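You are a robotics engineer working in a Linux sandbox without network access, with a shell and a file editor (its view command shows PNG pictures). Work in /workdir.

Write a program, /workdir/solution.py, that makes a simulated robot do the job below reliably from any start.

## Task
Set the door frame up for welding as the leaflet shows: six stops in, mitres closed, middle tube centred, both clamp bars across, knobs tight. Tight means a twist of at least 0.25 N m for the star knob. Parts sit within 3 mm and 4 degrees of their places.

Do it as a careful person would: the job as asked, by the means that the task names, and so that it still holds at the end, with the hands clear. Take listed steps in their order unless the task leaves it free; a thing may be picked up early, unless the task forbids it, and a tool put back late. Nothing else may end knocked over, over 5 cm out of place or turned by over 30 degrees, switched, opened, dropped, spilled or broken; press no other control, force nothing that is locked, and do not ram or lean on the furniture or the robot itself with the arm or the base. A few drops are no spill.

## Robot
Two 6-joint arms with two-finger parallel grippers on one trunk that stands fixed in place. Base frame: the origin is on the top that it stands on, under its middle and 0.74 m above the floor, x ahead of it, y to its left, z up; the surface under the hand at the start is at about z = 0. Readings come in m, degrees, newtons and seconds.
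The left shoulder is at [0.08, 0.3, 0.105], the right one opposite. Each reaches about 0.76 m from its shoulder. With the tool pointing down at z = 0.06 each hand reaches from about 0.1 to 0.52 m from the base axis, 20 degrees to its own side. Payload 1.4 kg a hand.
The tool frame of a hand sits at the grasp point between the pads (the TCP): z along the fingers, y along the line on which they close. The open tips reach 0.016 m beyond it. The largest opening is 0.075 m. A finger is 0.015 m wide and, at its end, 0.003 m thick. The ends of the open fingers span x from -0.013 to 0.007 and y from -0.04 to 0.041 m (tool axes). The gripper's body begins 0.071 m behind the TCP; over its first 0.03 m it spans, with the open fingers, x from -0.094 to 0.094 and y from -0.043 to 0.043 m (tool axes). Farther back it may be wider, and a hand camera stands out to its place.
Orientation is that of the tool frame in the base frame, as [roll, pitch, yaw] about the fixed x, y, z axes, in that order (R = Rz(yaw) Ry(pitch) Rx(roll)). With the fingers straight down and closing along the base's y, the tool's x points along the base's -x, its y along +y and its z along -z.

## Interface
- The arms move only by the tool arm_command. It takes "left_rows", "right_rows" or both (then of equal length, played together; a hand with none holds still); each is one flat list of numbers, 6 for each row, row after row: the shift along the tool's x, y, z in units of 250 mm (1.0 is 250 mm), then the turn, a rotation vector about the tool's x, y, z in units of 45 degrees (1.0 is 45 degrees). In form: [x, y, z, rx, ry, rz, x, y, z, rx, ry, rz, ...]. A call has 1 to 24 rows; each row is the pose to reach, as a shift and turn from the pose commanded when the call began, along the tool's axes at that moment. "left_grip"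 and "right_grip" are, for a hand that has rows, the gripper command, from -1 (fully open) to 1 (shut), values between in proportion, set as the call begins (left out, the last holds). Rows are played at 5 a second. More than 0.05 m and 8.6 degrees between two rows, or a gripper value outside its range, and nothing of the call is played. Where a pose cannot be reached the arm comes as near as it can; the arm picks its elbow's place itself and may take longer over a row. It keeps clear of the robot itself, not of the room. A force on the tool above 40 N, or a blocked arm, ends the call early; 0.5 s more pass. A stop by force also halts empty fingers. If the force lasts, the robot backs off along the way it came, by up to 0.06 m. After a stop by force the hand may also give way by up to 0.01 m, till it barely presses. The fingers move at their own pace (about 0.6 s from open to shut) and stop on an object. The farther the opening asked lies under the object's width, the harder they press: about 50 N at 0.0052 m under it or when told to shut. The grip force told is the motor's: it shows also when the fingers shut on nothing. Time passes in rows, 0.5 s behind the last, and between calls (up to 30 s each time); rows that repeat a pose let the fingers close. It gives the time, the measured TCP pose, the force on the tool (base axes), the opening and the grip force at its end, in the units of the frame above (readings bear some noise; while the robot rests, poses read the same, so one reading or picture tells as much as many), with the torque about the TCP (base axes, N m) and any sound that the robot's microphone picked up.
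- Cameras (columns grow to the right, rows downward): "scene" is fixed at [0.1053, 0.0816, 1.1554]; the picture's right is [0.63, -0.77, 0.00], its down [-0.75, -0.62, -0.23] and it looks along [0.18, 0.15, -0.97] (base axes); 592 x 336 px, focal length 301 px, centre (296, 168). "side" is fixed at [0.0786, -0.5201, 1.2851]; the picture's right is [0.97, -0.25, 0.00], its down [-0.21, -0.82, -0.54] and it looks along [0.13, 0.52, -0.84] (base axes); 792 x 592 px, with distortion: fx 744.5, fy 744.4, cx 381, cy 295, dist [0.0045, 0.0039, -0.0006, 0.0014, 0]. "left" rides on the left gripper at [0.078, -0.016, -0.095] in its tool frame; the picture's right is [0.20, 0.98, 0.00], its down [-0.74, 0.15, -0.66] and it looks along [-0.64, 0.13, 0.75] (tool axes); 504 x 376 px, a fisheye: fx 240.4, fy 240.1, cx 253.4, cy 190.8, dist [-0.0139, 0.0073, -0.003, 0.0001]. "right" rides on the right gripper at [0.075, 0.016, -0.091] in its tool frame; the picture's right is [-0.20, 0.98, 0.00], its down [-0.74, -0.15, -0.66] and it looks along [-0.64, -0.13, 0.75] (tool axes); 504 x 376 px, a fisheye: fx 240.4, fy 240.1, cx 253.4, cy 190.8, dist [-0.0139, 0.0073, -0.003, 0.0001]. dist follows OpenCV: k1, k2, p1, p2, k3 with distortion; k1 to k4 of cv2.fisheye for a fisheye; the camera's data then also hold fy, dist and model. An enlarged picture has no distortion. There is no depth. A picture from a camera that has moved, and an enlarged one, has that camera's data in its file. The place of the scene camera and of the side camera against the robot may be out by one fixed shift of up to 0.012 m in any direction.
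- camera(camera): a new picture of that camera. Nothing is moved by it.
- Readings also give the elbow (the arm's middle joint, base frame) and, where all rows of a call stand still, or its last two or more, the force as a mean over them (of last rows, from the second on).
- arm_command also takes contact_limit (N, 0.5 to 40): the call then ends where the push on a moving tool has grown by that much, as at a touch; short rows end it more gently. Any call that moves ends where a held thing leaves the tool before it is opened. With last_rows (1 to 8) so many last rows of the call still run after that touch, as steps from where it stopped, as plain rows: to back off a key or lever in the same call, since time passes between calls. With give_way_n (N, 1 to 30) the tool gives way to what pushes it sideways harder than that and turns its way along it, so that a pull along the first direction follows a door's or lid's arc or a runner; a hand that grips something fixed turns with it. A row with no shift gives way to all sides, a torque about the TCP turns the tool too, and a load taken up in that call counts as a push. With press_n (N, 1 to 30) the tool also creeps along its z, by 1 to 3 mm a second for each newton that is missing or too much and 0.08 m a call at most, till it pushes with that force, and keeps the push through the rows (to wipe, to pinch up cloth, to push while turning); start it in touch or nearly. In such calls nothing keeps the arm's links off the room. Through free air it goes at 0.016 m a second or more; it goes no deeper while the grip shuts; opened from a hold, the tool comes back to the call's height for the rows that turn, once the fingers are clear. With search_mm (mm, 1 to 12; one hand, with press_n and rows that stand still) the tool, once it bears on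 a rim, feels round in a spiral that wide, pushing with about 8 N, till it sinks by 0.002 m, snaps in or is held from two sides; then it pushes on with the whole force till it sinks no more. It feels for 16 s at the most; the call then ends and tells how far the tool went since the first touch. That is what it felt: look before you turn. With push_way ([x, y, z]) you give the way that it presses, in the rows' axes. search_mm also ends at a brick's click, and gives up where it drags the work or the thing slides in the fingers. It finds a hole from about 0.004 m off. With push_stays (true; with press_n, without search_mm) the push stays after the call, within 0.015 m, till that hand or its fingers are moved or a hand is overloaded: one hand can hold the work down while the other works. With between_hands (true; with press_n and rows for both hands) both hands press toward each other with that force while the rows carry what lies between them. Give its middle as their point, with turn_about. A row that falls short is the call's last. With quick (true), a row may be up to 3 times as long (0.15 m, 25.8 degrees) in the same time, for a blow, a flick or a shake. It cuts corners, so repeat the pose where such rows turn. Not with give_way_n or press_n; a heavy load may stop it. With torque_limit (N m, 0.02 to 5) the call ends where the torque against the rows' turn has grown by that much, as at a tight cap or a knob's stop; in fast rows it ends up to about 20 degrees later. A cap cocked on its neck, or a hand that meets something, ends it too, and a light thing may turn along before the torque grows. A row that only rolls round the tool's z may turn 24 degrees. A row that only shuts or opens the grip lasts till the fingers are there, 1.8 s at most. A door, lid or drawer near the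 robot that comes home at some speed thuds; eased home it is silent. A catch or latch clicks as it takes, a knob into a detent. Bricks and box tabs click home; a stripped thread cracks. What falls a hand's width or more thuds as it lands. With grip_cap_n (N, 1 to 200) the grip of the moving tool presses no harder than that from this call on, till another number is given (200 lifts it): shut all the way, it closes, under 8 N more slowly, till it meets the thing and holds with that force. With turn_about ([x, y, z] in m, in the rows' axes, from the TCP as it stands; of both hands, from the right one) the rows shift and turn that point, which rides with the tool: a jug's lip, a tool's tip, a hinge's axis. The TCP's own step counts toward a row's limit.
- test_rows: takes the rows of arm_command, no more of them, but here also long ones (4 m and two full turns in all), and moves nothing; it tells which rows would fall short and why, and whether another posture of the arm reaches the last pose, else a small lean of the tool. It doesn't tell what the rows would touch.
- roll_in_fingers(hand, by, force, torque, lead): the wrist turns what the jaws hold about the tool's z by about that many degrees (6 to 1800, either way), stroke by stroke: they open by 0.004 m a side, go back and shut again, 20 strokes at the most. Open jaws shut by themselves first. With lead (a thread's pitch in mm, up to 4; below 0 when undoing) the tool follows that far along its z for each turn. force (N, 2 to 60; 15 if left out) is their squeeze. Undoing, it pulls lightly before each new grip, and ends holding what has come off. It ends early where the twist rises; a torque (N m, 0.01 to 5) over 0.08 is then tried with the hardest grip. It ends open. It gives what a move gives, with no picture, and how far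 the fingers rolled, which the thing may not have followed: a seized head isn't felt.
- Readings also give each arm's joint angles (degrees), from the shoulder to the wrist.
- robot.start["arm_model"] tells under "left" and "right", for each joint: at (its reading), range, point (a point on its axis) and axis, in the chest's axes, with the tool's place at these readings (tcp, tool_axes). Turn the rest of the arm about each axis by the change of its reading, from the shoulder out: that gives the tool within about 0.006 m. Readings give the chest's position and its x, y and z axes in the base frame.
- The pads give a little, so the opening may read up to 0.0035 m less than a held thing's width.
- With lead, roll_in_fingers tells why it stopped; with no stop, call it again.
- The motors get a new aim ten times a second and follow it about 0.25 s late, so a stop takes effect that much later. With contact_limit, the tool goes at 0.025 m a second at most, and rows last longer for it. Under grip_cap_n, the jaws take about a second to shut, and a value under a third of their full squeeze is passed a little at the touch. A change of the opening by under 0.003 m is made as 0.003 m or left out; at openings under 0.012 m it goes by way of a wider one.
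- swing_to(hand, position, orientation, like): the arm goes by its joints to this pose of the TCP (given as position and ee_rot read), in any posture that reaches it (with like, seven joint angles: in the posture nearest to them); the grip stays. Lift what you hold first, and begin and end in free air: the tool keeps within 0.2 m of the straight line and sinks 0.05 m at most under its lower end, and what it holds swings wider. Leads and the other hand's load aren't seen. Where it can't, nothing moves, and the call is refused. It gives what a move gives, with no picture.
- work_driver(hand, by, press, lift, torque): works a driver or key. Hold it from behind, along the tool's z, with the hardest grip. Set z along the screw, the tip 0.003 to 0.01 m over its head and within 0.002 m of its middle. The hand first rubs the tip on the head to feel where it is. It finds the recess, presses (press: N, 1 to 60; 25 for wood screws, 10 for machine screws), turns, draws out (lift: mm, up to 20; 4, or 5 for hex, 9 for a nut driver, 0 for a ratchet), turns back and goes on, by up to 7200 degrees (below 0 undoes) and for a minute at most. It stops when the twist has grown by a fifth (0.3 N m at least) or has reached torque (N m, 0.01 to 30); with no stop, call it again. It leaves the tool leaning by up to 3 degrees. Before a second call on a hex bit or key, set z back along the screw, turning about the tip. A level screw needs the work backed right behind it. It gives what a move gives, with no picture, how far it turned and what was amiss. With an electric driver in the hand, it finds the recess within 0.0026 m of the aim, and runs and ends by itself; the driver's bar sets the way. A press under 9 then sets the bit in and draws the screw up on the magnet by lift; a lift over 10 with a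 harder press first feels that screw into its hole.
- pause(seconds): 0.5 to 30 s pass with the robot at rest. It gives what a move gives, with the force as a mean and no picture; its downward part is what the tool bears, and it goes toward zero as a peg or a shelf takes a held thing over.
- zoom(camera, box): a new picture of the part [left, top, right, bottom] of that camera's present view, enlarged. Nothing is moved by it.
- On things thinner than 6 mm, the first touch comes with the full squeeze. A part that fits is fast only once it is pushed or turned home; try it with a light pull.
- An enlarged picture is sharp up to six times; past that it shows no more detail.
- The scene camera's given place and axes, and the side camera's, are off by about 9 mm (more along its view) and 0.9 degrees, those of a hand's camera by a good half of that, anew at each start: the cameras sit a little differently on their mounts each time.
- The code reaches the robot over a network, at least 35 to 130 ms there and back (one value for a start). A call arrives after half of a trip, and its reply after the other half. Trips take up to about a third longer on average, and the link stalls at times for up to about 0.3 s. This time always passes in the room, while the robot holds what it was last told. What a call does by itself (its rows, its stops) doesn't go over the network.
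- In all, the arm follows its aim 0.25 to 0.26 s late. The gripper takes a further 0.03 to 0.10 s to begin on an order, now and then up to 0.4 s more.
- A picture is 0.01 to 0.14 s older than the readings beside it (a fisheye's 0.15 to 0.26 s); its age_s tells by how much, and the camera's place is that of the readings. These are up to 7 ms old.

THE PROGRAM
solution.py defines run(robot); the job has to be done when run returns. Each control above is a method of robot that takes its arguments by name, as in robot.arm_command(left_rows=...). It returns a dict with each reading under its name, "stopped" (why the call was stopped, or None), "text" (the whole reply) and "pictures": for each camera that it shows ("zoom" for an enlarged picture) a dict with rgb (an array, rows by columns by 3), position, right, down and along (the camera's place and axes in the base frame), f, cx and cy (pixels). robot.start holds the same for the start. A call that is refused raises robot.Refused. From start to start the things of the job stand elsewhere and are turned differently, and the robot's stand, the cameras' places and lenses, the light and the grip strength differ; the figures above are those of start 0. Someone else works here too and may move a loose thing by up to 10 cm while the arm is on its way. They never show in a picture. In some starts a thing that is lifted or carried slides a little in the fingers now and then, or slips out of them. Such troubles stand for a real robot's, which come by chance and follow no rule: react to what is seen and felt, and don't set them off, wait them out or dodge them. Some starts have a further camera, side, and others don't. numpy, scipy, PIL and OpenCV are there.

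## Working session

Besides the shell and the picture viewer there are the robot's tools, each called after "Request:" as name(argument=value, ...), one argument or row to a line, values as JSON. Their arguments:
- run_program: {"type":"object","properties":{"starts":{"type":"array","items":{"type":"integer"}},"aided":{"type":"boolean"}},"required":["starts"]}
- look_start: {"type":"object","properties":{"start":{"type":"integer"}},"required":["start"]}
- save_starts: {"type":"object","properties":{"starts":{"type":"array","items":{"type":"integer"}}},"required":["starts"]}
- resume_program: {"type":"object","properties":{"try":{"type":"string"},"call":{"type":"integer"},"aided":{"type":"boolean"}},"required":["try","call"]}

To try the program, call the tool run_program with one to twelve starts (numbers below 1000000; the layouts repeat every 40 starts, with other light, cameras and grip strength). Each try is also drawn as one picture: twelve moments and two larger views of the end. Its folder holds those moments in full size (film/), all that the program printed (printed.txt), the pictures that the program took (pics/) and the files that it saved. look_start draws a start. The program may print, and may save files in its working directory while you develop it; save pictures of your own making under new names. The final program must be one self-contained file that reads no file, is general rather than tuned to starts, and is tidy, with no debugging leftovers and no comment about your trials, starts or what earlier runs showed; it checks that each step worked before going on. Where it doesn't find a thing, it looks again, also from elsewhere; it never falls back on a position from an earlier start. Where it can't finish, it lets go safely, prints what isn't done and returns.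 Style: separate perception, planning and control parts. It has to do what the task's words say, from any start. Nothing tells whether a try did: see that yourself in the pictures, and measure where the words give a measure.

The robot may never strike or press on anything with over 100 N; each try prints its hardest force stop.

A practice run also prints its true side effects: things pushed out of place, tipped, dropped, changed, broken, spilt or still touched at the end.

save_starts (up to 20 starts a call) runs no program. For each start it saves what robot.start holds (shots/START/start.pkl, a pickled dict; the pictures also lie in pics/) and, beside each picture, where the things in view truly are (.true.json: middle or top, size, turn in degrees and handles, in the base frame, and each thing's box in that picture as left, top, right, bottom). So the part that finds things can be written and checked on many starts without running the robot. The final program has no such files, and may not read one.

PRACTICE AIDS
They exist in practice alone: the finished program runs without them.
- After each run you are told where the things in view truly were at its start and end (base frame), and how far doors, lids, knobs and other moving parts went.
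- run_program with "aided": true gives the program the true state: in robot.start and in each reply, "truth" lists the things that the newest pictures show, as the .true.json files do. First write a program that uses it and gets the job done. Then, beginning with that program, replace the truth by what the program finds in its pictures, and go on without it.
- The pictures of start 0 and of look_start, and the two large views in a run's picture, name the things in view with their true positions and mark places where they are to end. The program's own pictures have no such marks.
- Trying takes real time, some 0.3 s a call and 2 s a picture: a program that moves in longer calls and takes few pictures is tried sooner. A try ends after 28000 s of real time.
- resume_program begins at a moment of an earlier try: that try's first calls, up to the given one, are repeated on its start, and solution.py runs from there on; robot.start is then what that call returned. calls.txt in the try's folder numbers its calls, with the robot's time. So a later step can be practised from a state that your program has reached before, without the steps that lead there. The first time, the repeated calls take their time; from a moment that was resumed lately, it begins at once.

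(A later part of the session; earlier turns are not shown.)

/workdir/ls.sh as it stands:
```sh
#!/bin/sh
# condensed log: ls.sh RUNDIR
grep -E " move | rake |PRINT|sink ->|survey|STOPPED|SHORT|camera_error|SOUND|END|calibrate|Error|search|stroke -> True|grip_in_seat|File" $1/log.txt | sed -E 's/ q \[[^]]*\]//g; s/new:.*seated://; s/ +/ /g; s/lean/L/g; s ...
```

View /workdir/tmp/fin46.png

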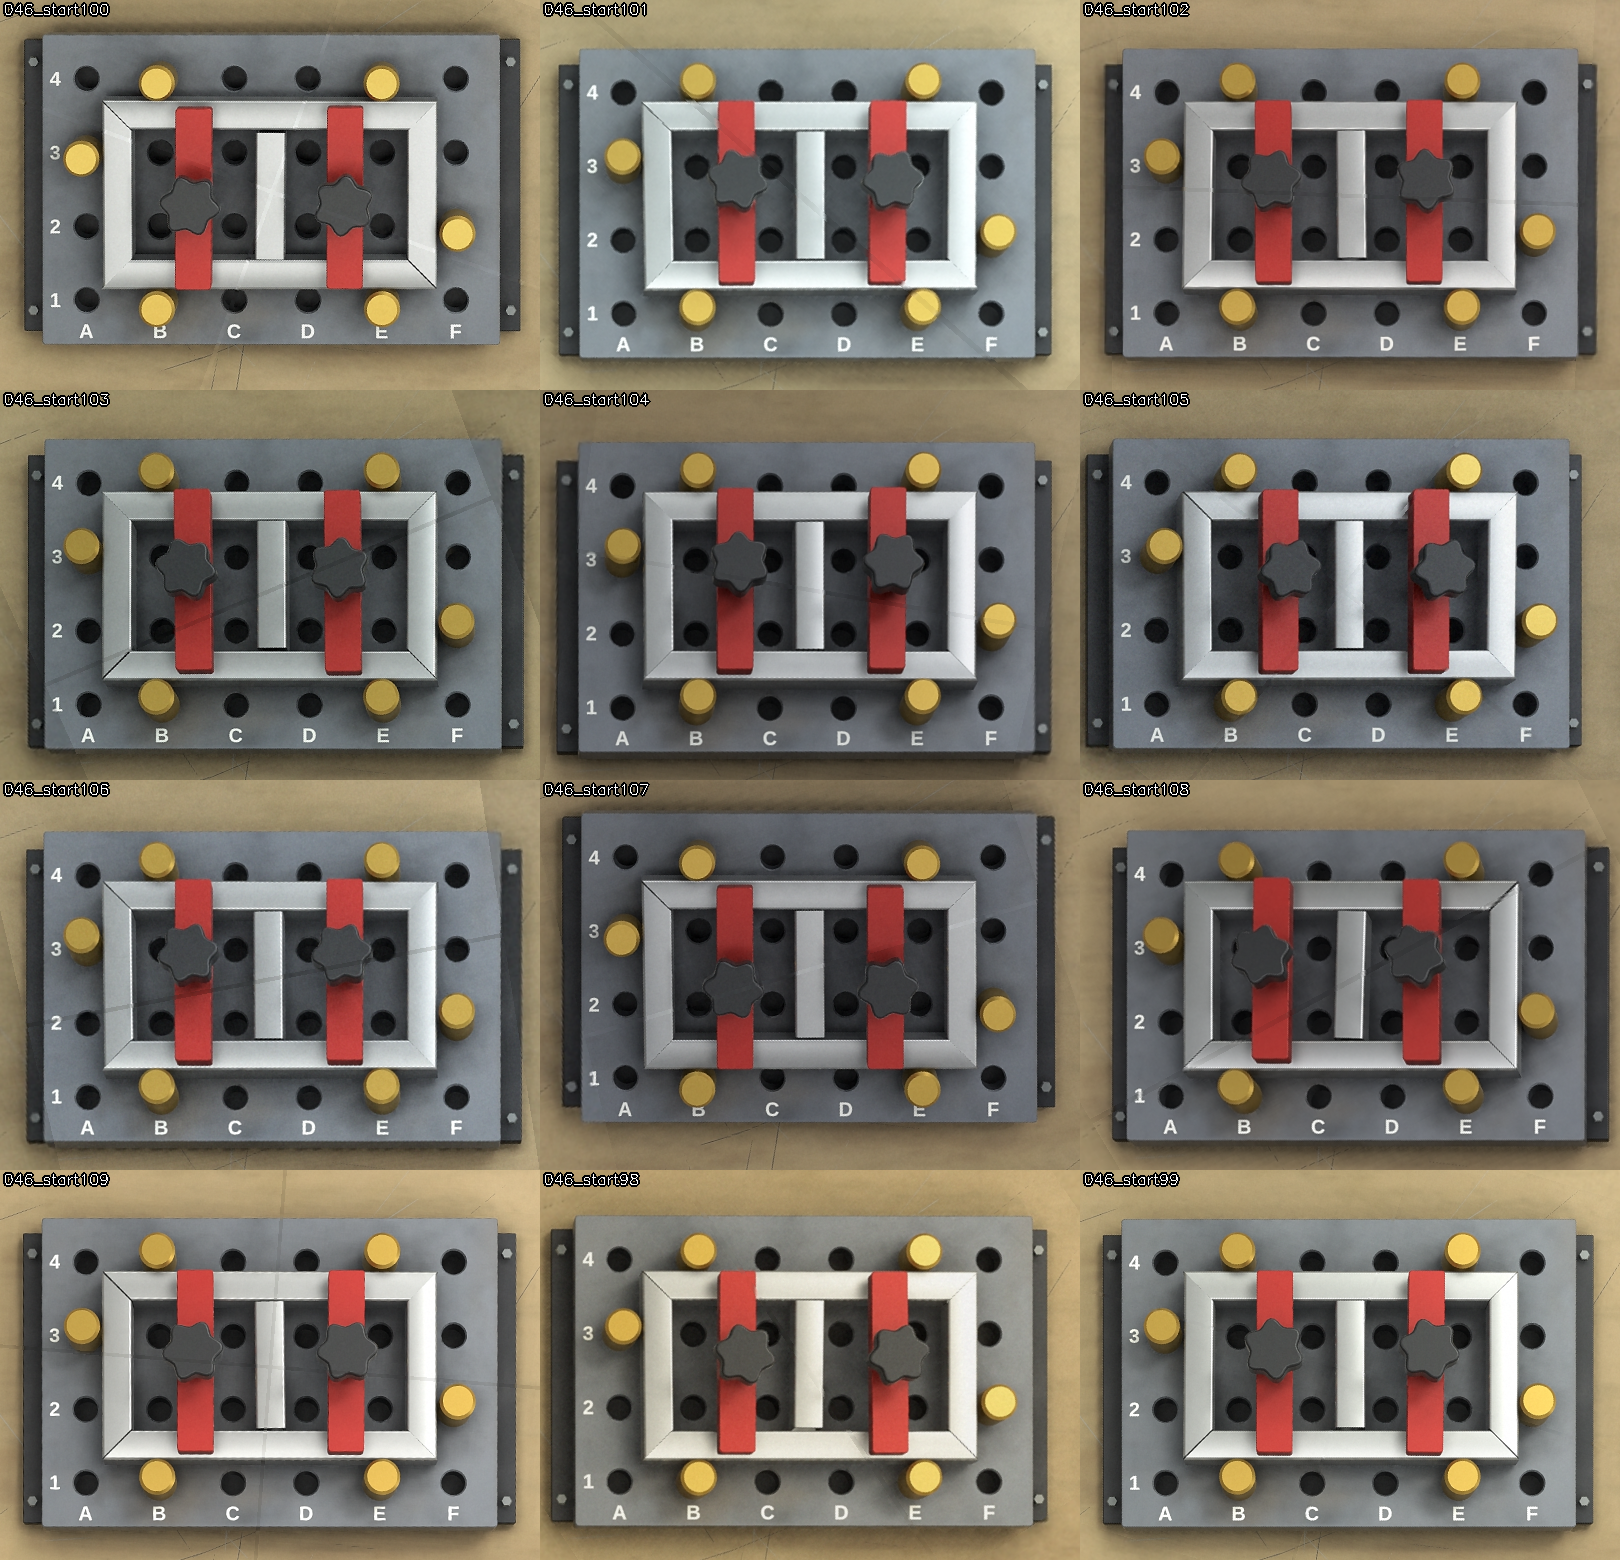

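```bash
cd /workdir; awk '$2>=372 && $2<=1490' runs/046_start98/log.txt | grep "fit#.*stop\| move \|PRINT\|survey ->" | cut -c1-230 | awk '{k=$3; if (k ~ /^fit#/) {c++; if (c>400) next}; print}' | awk '!/fit#/ || ($6>0.33) || prev_move {print} {prev_move = ($3=="move")}' | head -70; cat tmp/tiles.py
```

```text
  458  372  survey -> n=15 new:  seated: 
  458  387  move right stop None at [ 379. -127.   12.] lean 0 gap 16 q [26. 36. 80. 67. 90.  1.] ==> right stop None at [ 200. -240.   12.] lean 0 gap 16 q [  9. -15. 142.  56.  90.  66.]
  475  391   fit#30 stop share 0.71 moved [ 0.2 -5.3 -0.9  0.   0.  -0.5]
  488  399   fit#31 stop share 0.70 moved [-0.4  0.6 -1.3 -0.  -0.   0.3]
  488  399   fit#32 stop share 0.70 moved [-0.4  0.6 -1.3 -0.  -0.   0.3]
  504  419  survey -> n=15 new: stop[220,-228,12] seated: 
  504  438  move right stop None at [ 220. -228.   12.] lean 5 gap 16 q [ 16. -11. 138.  55.  94.  73.] ==> right stop None at [ 440. -100.   12.] lean 5 gap 16 q [24. 46. 63. 71. 94. 50.]
  521  442   fit#33 stop share 0.72 moved [-2.6 -2.1 -0.1  0.   0.   0.4]
  531  448   fit#34 stop share 0.70 moved [-0.2  0.   0.2 -0.1 -0.1  0.6]
  531  448   fit#35 stop share 0.70 moved [-0.2  0.1  0.2 -0.1 -0.1  0.6]
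  550  468  survey -> n=15 new: stop[445,-96,12] seated: 
  550  484  move right stop None at [445. -96.  12.] lean 10 gap 16 q [25. 44. 66. 68. 98. 52.] ==> right stop None at [ 200. -240.   12.] lean 10 gap 16 q [ 19. -18. 143.  56.  99.  75.]
  566  489   fit#36 stop share 0.70 moved [-0.1 -3.  -1.3  0.   0.  -0.5]
  577  495   fit#37 stop share 0.69 moved [-1.1  1.7 -0.6 -0.3 -0.2  0.1]
  577  495   fit#38 stop share 0.69 moved [-1.1  1.7 -0.6 -0.3 -0.2  0.1]
  594  515  survey -> n=15 new: stop[200,-224,12] seated: 
  594  532  move right stop None at [ 200. -224.   12.] lean 5 gap 16 q [ 33. -16. 142.  57.  85. -91.] ==> right stop None at [ 440. -100.   12.] lean 5 gap 16 q [24. 46. 63. 71. 94. 50.]
  612  537   fit#39 stop share 0.39 moved [-2.  -1.9  0.7  0.   0.  -0.1]
  612  537  PRINT Looking again: a stop is not where it was seen.
  625  555  survey -> n=15 new: stop[200,-223,12] seated: 
  625  584  move right stop None at [ 200. -223.   12.] lean 5 gap 16 q [ 15. -15. 141.  56.  94.  72.] ==> right stop None at [160.  60.  12.] lean 5 gap 16 q [ 75.  29.  90.  62.  85. -78.]
  643  588   fit#40 stop share 0.40 moved [-2.1 -2.9 -0.5  0.   0.   0.7]
  643  588  PRINT Looking again: a stop is not where it was seen.
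  654  605  survey -> n=14 new:  seated: 
  802  711  survey -> n=14 new:  seated: 
  958  820  survey -> n=14 new:  seated: 
 1111  927  survey -> n=15 new: stop[206,-235,12] seated: 
 1111  927  move left stop None at [ 206. -235.   12.] lean 45 gap 16 q [ 78.  35.  91.   8. 101.  12.] ==> left stop A3 at [358. 278.  30.] lean 45 gap 7 q [-25.  18. 122.  48.  46.  76.]
 1130  933  PRINT Looking again: a stop is not where it was seen.
 1147  952  survey -> n=14 new:  seated: 
 1300 1058  survey -> n=15 new: stop[206,-235,12] seated: 
 1300 1058  move left stop None at [ 206. -235.   12.] lean 45 gap 16 q [ 78.  35.  91.   8. 102.  12.] ==> left stop A3 at [358. 278.  30.] lean 45 gap 7 q [-25.  18. 122.  48.  46.  76.]
 1319 1064  PRINT Looking again: a stop is not where it was seen.
 1335 1083  survey -> n=14 new:  seated: 
 1488 1192  survey -> n=14 new:  seated: 
 1644 1301  survey -> n=15 new: stop[205,-236,12] seated: 
 1644 1301  move left stop None at [ 205. -236.   12.] lean 45 gap 16 q [ 78.  35.  91.   7. 101.  11.] ==> left stop A3 at [358. 278.  30.] lean 45 gap 7 q [-25.  18. 122.  48.  46.  76.]
 1663 1307  PRINT Looking again: a stop is not where it was seen.
 1680 1326  survey -> n=14 new:  seated: 
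 1836 1433  survey -> n=15 new: stop[206,-235,12] seated: 
 1836 1433  move left stop None at [ 206. -235.   12.] lean 45 gap 16 q [ 78.  35.  91.   8. 102.  12.] ==> left stop A3 at [358. 278.  30.] lean 45 gap 7 q [-25.  18. 122.  48.  46.  76.]
 1915 1490  survey -> n=15 new:  seated: 
 1915 1490  move left long tube None at [263. 468.  10.] lean 0 gap 16 q [-41.   7. 121.  49.  90.  49.] ==> left long tube row 4 at [388. 154.  34.] lean 0 gap 16 q [ 27.  24.  93.  60.  90. -63.]
import sys, cv2, numpy as np
out=[]
for a in sys.argv[2:]:
    r,n=a.split(':'); n=int(n)
    im=cv2.imread('runs/%s/sheet%02d.jpg'%(r,(n-1)//20)); k=(n-1)%20
    t=im[k//5*300:k//5*300+300,k%5*300:k%5*300+300]
    out.append(cv2.resize(t,None,fx=1.4,fy=1.4,interpolation=cv2.INTER_CUBIC))
while len(out)%3: out.append(out[0]*0)
cv2.imwrite(sys.argv[1],np.vstack([np.hstack(out[i:i+3]) for i in range(0,len(out),3)]))
```

```bash
cd /workdir; awk '$2>=820 && $2<=1440' runs/046_start98/log.txt | grep "fit#" | tail -150 | awk '$6>0.36' | cut -c1-100 | head -30; grep -B1 "PRINT Looking again: a stop" runs/046_start98/log.txt | grep fit | cut -c1-100; grep -A3 "1433  move left stop" runs/046_start98/log.txt | grep fit | cut -c1-100
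```

```text
 1827 1418   fit#3156 stop share 0.67 moved [  7.   -5.9   0.3   0.    0.  -14.8]
 1855 1439   fit#3166 stop share 0.56 moved [ 2.4 -3.1  8.9  0.   0.   0.8]
  612  537   fit#39 stop share 0.39 moved [-2.  -1.9  0.7  0.   0.  -0.1]
  643  588   fit#40 stop share 0.40 moved [-2.1 -2.9 -0.5  0.   0.   0.7]
 1130  933   fit#1385 stop share 0.15 moved [2.  1.1 3.2 0.  0.  3.9]
 1319 1064   fit#1806 stop share 0.14 moved [2.5 1.4 3.  0.  0.  1.6]
 1663 1307   fit#2731 stop share 0.16 moved [2.2 2.6 4.4 0.  0.  2. ]
 1855 1439   fit#3166 stop share 0.56 moved [ 2.4 -3.1  8.9  0.   0.   0.8]
```

```bash
cd /workdir; R=046_start98; python3 tmp/tiles.py tmp/t.png $R:33 $R:39 $R:40 $R:1385 $R:3156 $R:3166
```

```text
(no output)
```

View /workdir/tmp/t.png

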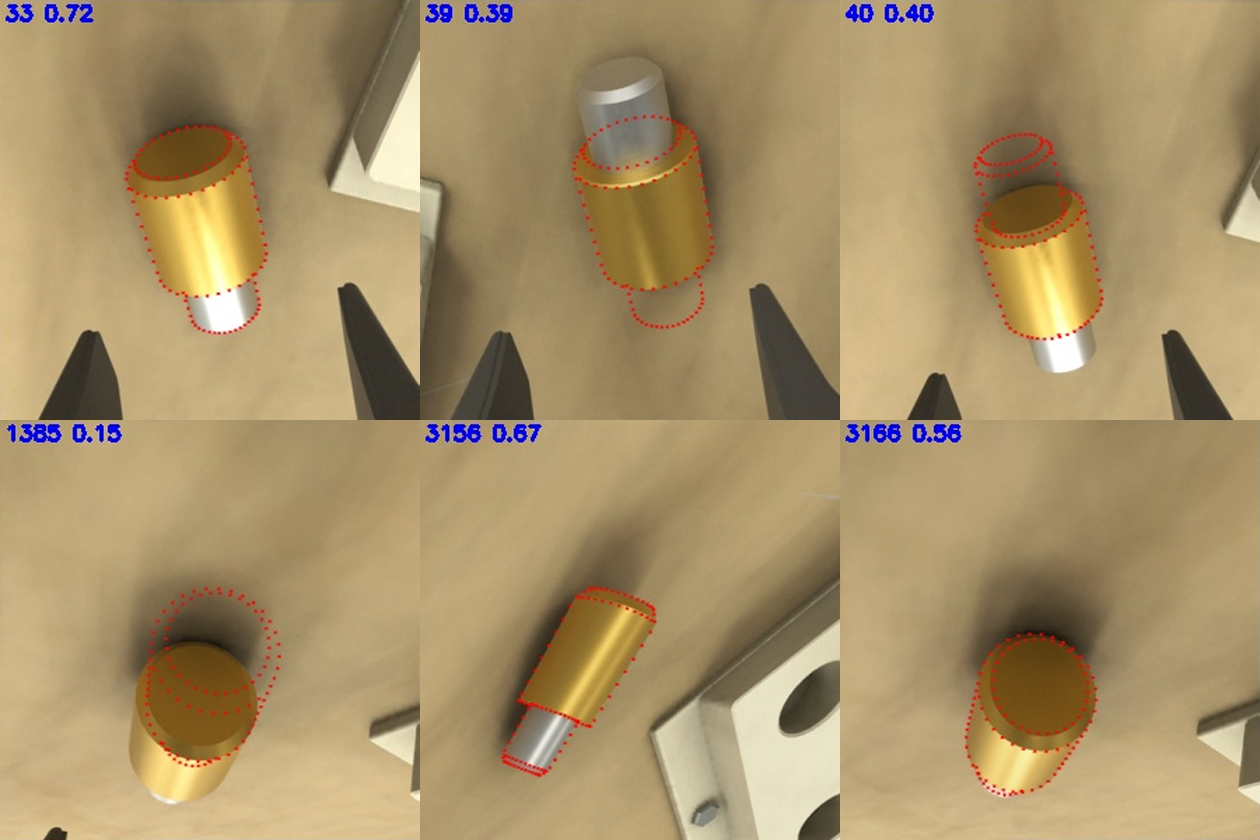

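```bash
cd /workdir; for f in runs/0{39,40,42,43,45,46}_start*/log.txt; do grep -B1 "PRINT Looking again: .*\(not where\|otherwise\|does not show\|missed\)" $f | grep -v "^--" | awk -v f=$(basename $(dirname $f)) 'NR%2==1{p=$0} NR%2==0{print f, p}' | cut -c1-125; done | grep -v start98; ./ls.sh runs/046_start100 130 | grep -B14 -A8 "does not go" | grep -v planned
```

```text
039_start45   471  324   fit#21 stop share 0.26 moved [-0.3  0.4  2.3 -0.9  0.5  0.3]
039_start45   502  347   fit#22 stop share 0.36 moved [ 0.5  1.2  1.6 -0.   0.  -1.3]
039_start47  1182  959   fit#121 star knob share 0.13 moved [-5.6  2.7 -5.4  9.7 -5.6 -1.9]
039_start47  1615 1239   fit#1730 star knob share 0.11 moved [ 0.5 -4.3 -4.7  3.1  5.  -2. ]
039_start50   382  455   fit#17 stop share 0.00 moved [ 0.2  0.6  0.1  0.   0.  -0. ]
039_start74   191  137   fit#2 stop share 0.37 moved [ 0.7 -2.4 -2.4 -0.1 -0.1  0.3]
039_start77   389  382   fit#15 stop share 0.40 moved [-2.9 -4.7  7.2  0.   0.  -0.3]
040_start87   988  748   set_opening -> 40.0 w 40.1
042_start63   218  154   fit#6 stop share 0.03 moved [-0.6  2.9 -0.7  0.   0.   0. ]
042_start66   746  653   fit#76 short tube share 0.09 moved [ 8.8  0.3 -0.3  0.   0.  -0.6]
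042_start67   619  450   fit#56 long tube share 0.02 moved [1.9 0.7 0.6 0.  0.  0.2]
042_start70   554  545   fit#40 long tube share 0.13 moved [ 6.3  7.8  0.6  0.   0.  -2.6]
043_start154   491  511   fit#25 stop share 0.37 moved [ 1.9  0.8  2.5 -0.   0.   1.2]
043_start78   301  206   fit#14 stop share 0.05 moved [2.8 1.6 0.1 0.  0.  0. ]
043_start81   413  317   fit#30 stop share 0.40 moved [-4.4 -2.3  3.9  0.   0.   0.3]
043_start85  1112  848   fit#141 middle tube share 0.25 moved [  1.  -11.6   0.6   0.    0.   -4.9]
045_start43   591  480   set_opening -> 36.0 w 35.5
045_start44  1721 1193   fit#166 star knob share 0.17 moved [ 0.4 -1.6 -1.4  0.   0.   0.5]
045_start95   661  506   fit#42 long tube share 0.02 moved [-2.9 -4.8 -3.   0.   0.   2.2]
045_start97   775  734   fit#46 stop share 0.09 moved [12.1 -0.6  1.2  0.   0.   0.5]
046_start102   508  600   fit#33 stop share 0.34 moved [-4.6 -7.8  4.1  0.   0.   0.5]
046_start103   751  547   set_opening -> 36.0 w 35.7
046_start103   792  581   set_opening -> 36.0 w 36.0
046_start108  1141  947   fit#167 clamp bar share 0.01 moved [ 0.2  0.9 -0.2  0.   0.  -0.2]
 416 340 survey -> n=15 
 416 471 move right stop  [ 106. -160. 21.] L 15 ==> right stop E4 at [419. -29. 30.] L 15
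 481 500 sink -> True
 495 520 survey -> n=15 
 495 520 move right stop  [ 568. -312. 21.] L 25 ==> right stop B4 at [421. 121. 30.] L 25
 548 554 sink -> False
 580 579 sink -> False
 611 604 sink -> False
 641 629 sink -> False
 672 654 sink -> False
 702 679 sink -> False
 733 704 sink -> False
 762 729 sink -> False
 778 738 PRINT Looking again: a stop does not go into its place.
 789 757 survey -> n=15 
 789 757 move right stop  [ 574. -304. 21.] L 30 ==> right stop B4 at [421. 121. 30.] L 30
 850 795 sink -> True
 867 815 survey -> n=15 
 867 815 move left long tube  [355. 365. 10.] L 0 ==> left long tube row 1 at [292. 47. 34.] L 0
 972 891 sink -> True
 990 913 survey -> n=15 lon(-53.5 0.7 0.0|1.0)
 990 913 rake left long tube [578. 423. 19.] [515. 394. 19.]
```

```bash
cd /workdir; awk '$2>=520 && $2<=560' runs/046_start100/log.txt | cut -c1-150 | head -34; python3 tmp/tiles.py tmp/t.png 039_start45:22 039_start74:2 039_start77:15 043_start154:25 043_start81:30 046_start102:33 045_start44:166 045_start97:46 043_start85:141
```

```text
  495  520   seats s87/100 s93/100 s94/100 s90/100 s92/100
  495  520  survey -> n=15 new: longt[559,406,10] seated: 
  495  520  move right stop None at [ 568. -312.   21.] lean 25 gap 16 q [-14.  47.  65.  60.  63. 107.] ==> right stop B4 at [421. 121.  30.] lean 25
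  500  521   set_opening -> 40.0 w 39.8
  508  524   fit#32 stop share 0.59 moved [-3.  -4.2 -2.3  0.   0.  -0. ]
  510  525   move_to -> err [ 1.4  2.4  2.1  0.1 -0.2  0.5] F [6.3, -1.3, 0.4]
  512  527   settle -> True err [-1.1 -0.1 -0.9  0.2  0.1  0.2] F [5.8, -1.4, -0.1]
  514  528   move_to -> err [-0.2 -0.4  0.8 -0.2 -0.3 -0.1] F [0.2, 0.0, 1.1]
  514  528   settle -> True err [-0.2 -0.4  0.8 -0.2 -0.3 -0.1] F [0.2, 0.0, 1.1]
  516  529   set_opening -> 0.0 w 23.0
  523  533   fit#33 stop share 0.43 moved [-0.   2.3  0.1 -4.3 -1.   0. ]
  523  533   fit#34 stop share 0.66 moved [ 0.4  0.7  0.4 -9.8 -2.5  0.1]
  523  534   fit#35 plate share 0.80 moved [-0.1 -1.2 -0.6  0.1 -0.1 -0.1]
  523  534   sink 
  526  535    move_to -> err [-2.7 -0.5 -1.5 -0.2  0.1  0.2] F [5.7, 2.8, 0.5]
  535  543      fit#36 plate share 0.73 moved [-1.   1.3 -0.1  0.4  0.1  0.1]
  541  549      fit#37 plate share 0.75 moved [-0.7 -0.1 -0.5  0.   0.1  0. ]
  545  553      fit#38 plate share 0.75 moved [ 0.4 -0.1  0.3 -0.  -0.   0. ]
  545  553     settle -> True err [-0.3 -0.1 -1.1  0.2  0.3 -0. ] F [3.8, 2.8, -1.2]
  545  553    guide -> 
  548  554    move_to -> err [-1.9  1.2 16.2  1.8  0.9  0.4] F [3.1, -4.1, 8.9]
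  548  554   sink -> False
  550  555   move_to -> err [ 0.1 -2.6 -5.3 -1.   0.4 -0.1] F [0.2, 0.5, -1.9]
  550  556   fit#39 stop share 0.66 moved [-0.1 -0.3 -0.1 -0.9 -0.2  0. ]
  550  556   fit#40 stop share 0.65 moved [-0.2 -0.3 -0.1 -1.  -0.2 -0. ]
  550  557   fit#41 plate share 0.81 moved [-1.   1.2  0.3  0.5 -0.1 -0. ]
  550  557   sink 
  553  558    move_to -> err [-0.1 -0.4 -2.6 -0.4  0.2  0.1] F [5.2, 3.4, 0.9]
```

View /workdir/tmp/t.png

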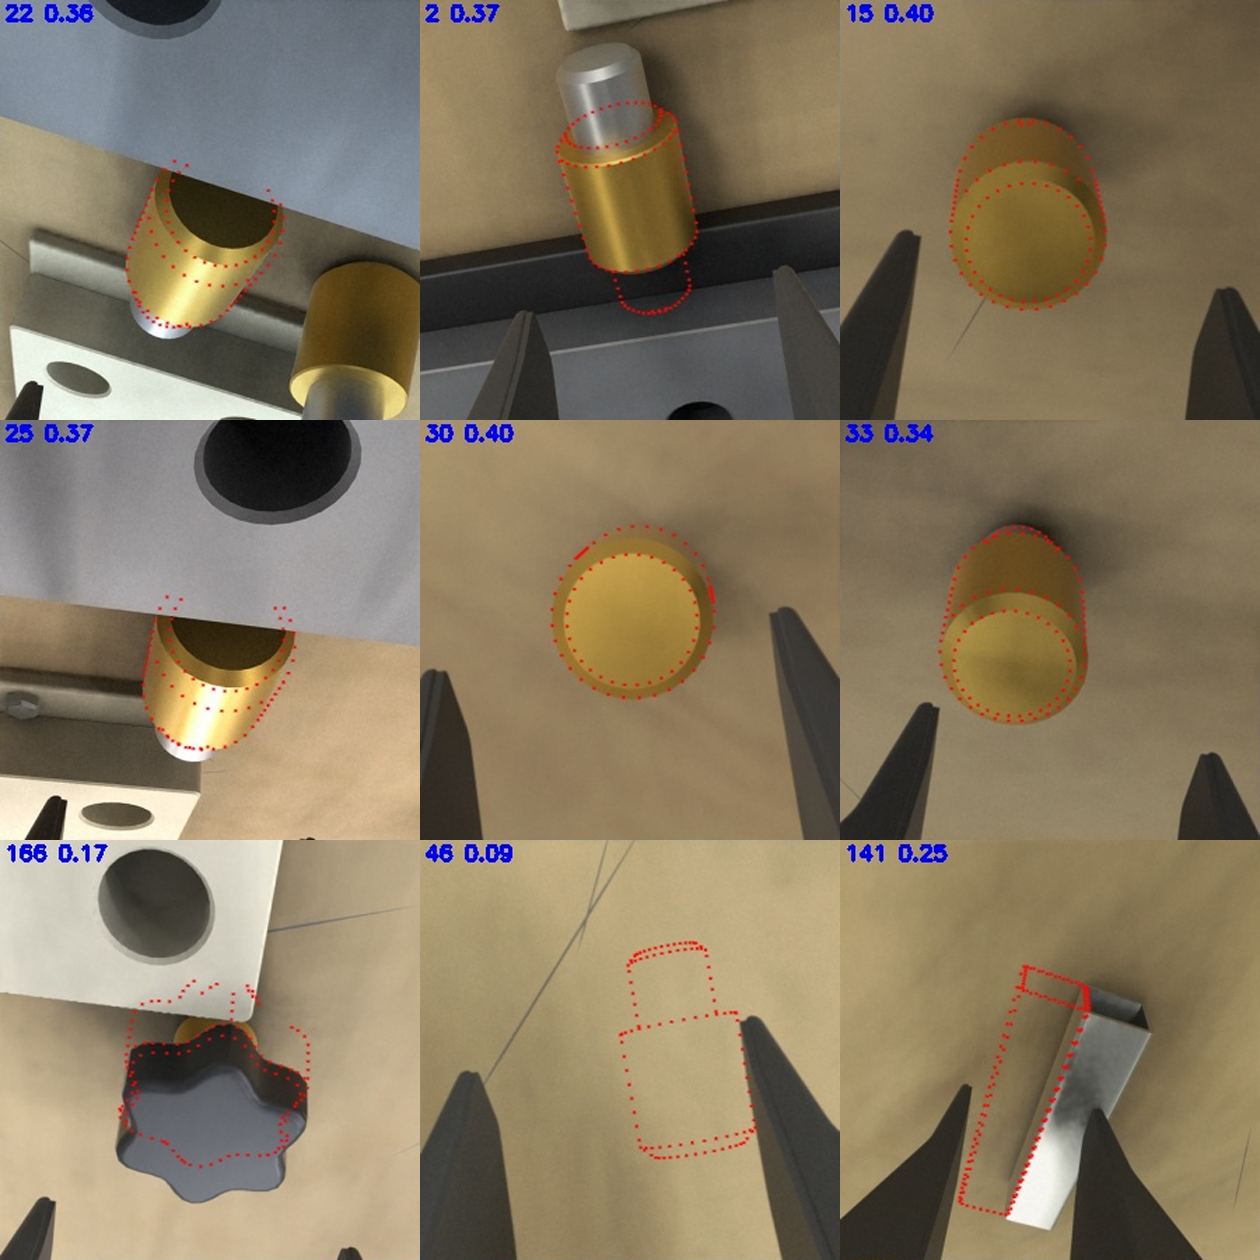

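```bash
cd /workdir; cp -r src tmp/src_v8; cat src/30_view.py | sed -n 1,75p; grep -n "def apply" -A8 src/00_head.py; grep -n "def at_height" -A5 src/00_head.py; grep -n "SEARCH_POSTURES" -B1 -A3 src/20_kin.py
```

```text
# ======================================================================================
# Perception
# ======================================================================================

class View:
    """A picture with its camera. The pose's x is the picture's right, y its down, z its view."""

    def __init__(self, picture, camera=None):
        self.picture, self.rgb = picture, picture['rgb']
        axes = np.stack([picture['right'], picture['down'], picture['along']], 1)
        self.given = pose(picture['position'], Rotation.from_matrix(axes).as_matrix())
        self.camera = self.given if camera is None else camera
        self.focal = np.array([picture['f'], picture.get('fy', picture['f'])])
        self.centre = np.array([picture['cx'], picture['cy']]) - 0.5
        self.size = np.array(self.rgb.shape[1::-1])
        self.fisheye = picture['dist'] if picture.get('model') == 'fisheye' else None

    @property
    def eye(self):
        return self.camera[:3, 3]

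    def tones(self):
        """Brightness and two colour differences, against the picture's usual brightness."""
        rgb = cv2.GaussianBlur(self.rgb.astype(np.float32), (0, 0), 0.8) / (np.median(self.rgb) + 10)
        return (rgb @ np.array([[1, 3, 2], [1, -3, 2], [1, 0, -4]]) / 3).astype(np.float32)

    def _bend(self, angle):
        return np.polyval(np.r_[self.fisheye[::-1], 1], angle ** 2)

    def pixels(self, points):
        local = (points - self.eye) @ self.camera[:3, :3]
        if self.fisheye is None:
            flat = local[..., :2] / np.maximum(local[..., 2:], 1e-3)
        else:
            angle = np.arctan2(norm(local[..., :2]), local[..., 2])
            flat = unit(local[..., :2]) * (angle * self._bend(angle))[..., None]
        return self.centre + self.focal * flat

    def rays(self, pixels):
        """The directions in which pixels look."""
        flat = (np.asarray(pixels, float) - self.centre) / self.focal
        if self.fisheye is None:
            return unit(at_height(flat, 1)) @ self.camera[:3, :3].T
        angle = norm(flat)
        for _ in range(3):
            angle = norm(flat) / self._bend(angle)
        local = np.concatenate([unit(flat) * np.sin(angle)[..., None], np.cos(angle)[..., None]], -1)
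        return local @ self.camera[:3, :3].T

    def on_level(self, pixels, z):
        """Where the pixels' rays meet the level z."""
        rays = self.rays(pixels)
        return self.eye + rays * ((z - self.eye[2]) / np.minimum(rays[..., 2:], -1e-3))

    def shows(self, pixels, border=2):
        return ((pixels >= border) & (pixels <= self.size - 1 - border)).all(-1)

    def pixel_size(self, points):
        return norm(points - self.eye) / self.focal[0]


def sample(image, pixels):
    """Image values at pixels (rows x columns x 2)."""
    pixels = pixels.astype(np.float32)
    return cv2.remap(image, pixels[..., 0], pixels[..., 1], cv2.INTER_LINEAR, borderMode=cv2.BORDER_REPLICATE)


def robust_solve(misses, spread, scale, rounds):
    """Gauss-Newton fit of unknowns with given spreads that plays down misses over scale.

    The function misses sets the unknowns as it goes. Returns its last result.
    """
    spread = np.asarray(spread, float)
    x, left = np.zeros(len(spread)), misses(0 * spread)
51:def apply(T, points):
52-    """Points (n x 3) carried by a pose, or by each of a stack of poses."""
53-    return points @ np.swapaxes(T[..., :3, :3], -1, -2) + T[..., None, :3, 3]
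54-
55-
56-def small_move(step):
57-    """Pose from a shift and a rotation vector in radians."""
58-    return pose(step[:3], cv2.Rodrigues(np.array(step[3:6], float))[0])
59-
97:def at_height(outline, z):
98-    outline = np.asarray(outline, float)
99-    return np.concatenate([outline, np.full(outline.shape[:-1] + (1,), z)], -1)
100-
101-
102-def lattice(*ranges):
13-PARKED = np.array([-143, 32, 50, 85, 90, 0.0])
14:SEARCH_POSTURES = np.array([[azimuth, shoulder, 92 - shoulder, 86, 90, 0.0]
15-                            for shoulder, way in ((-25, 1), (10, -1), (32, 1))
16-                            for azimuth in range(-90, 121, 30)[::way]])
17-FULL_OPENING = 0.075
```

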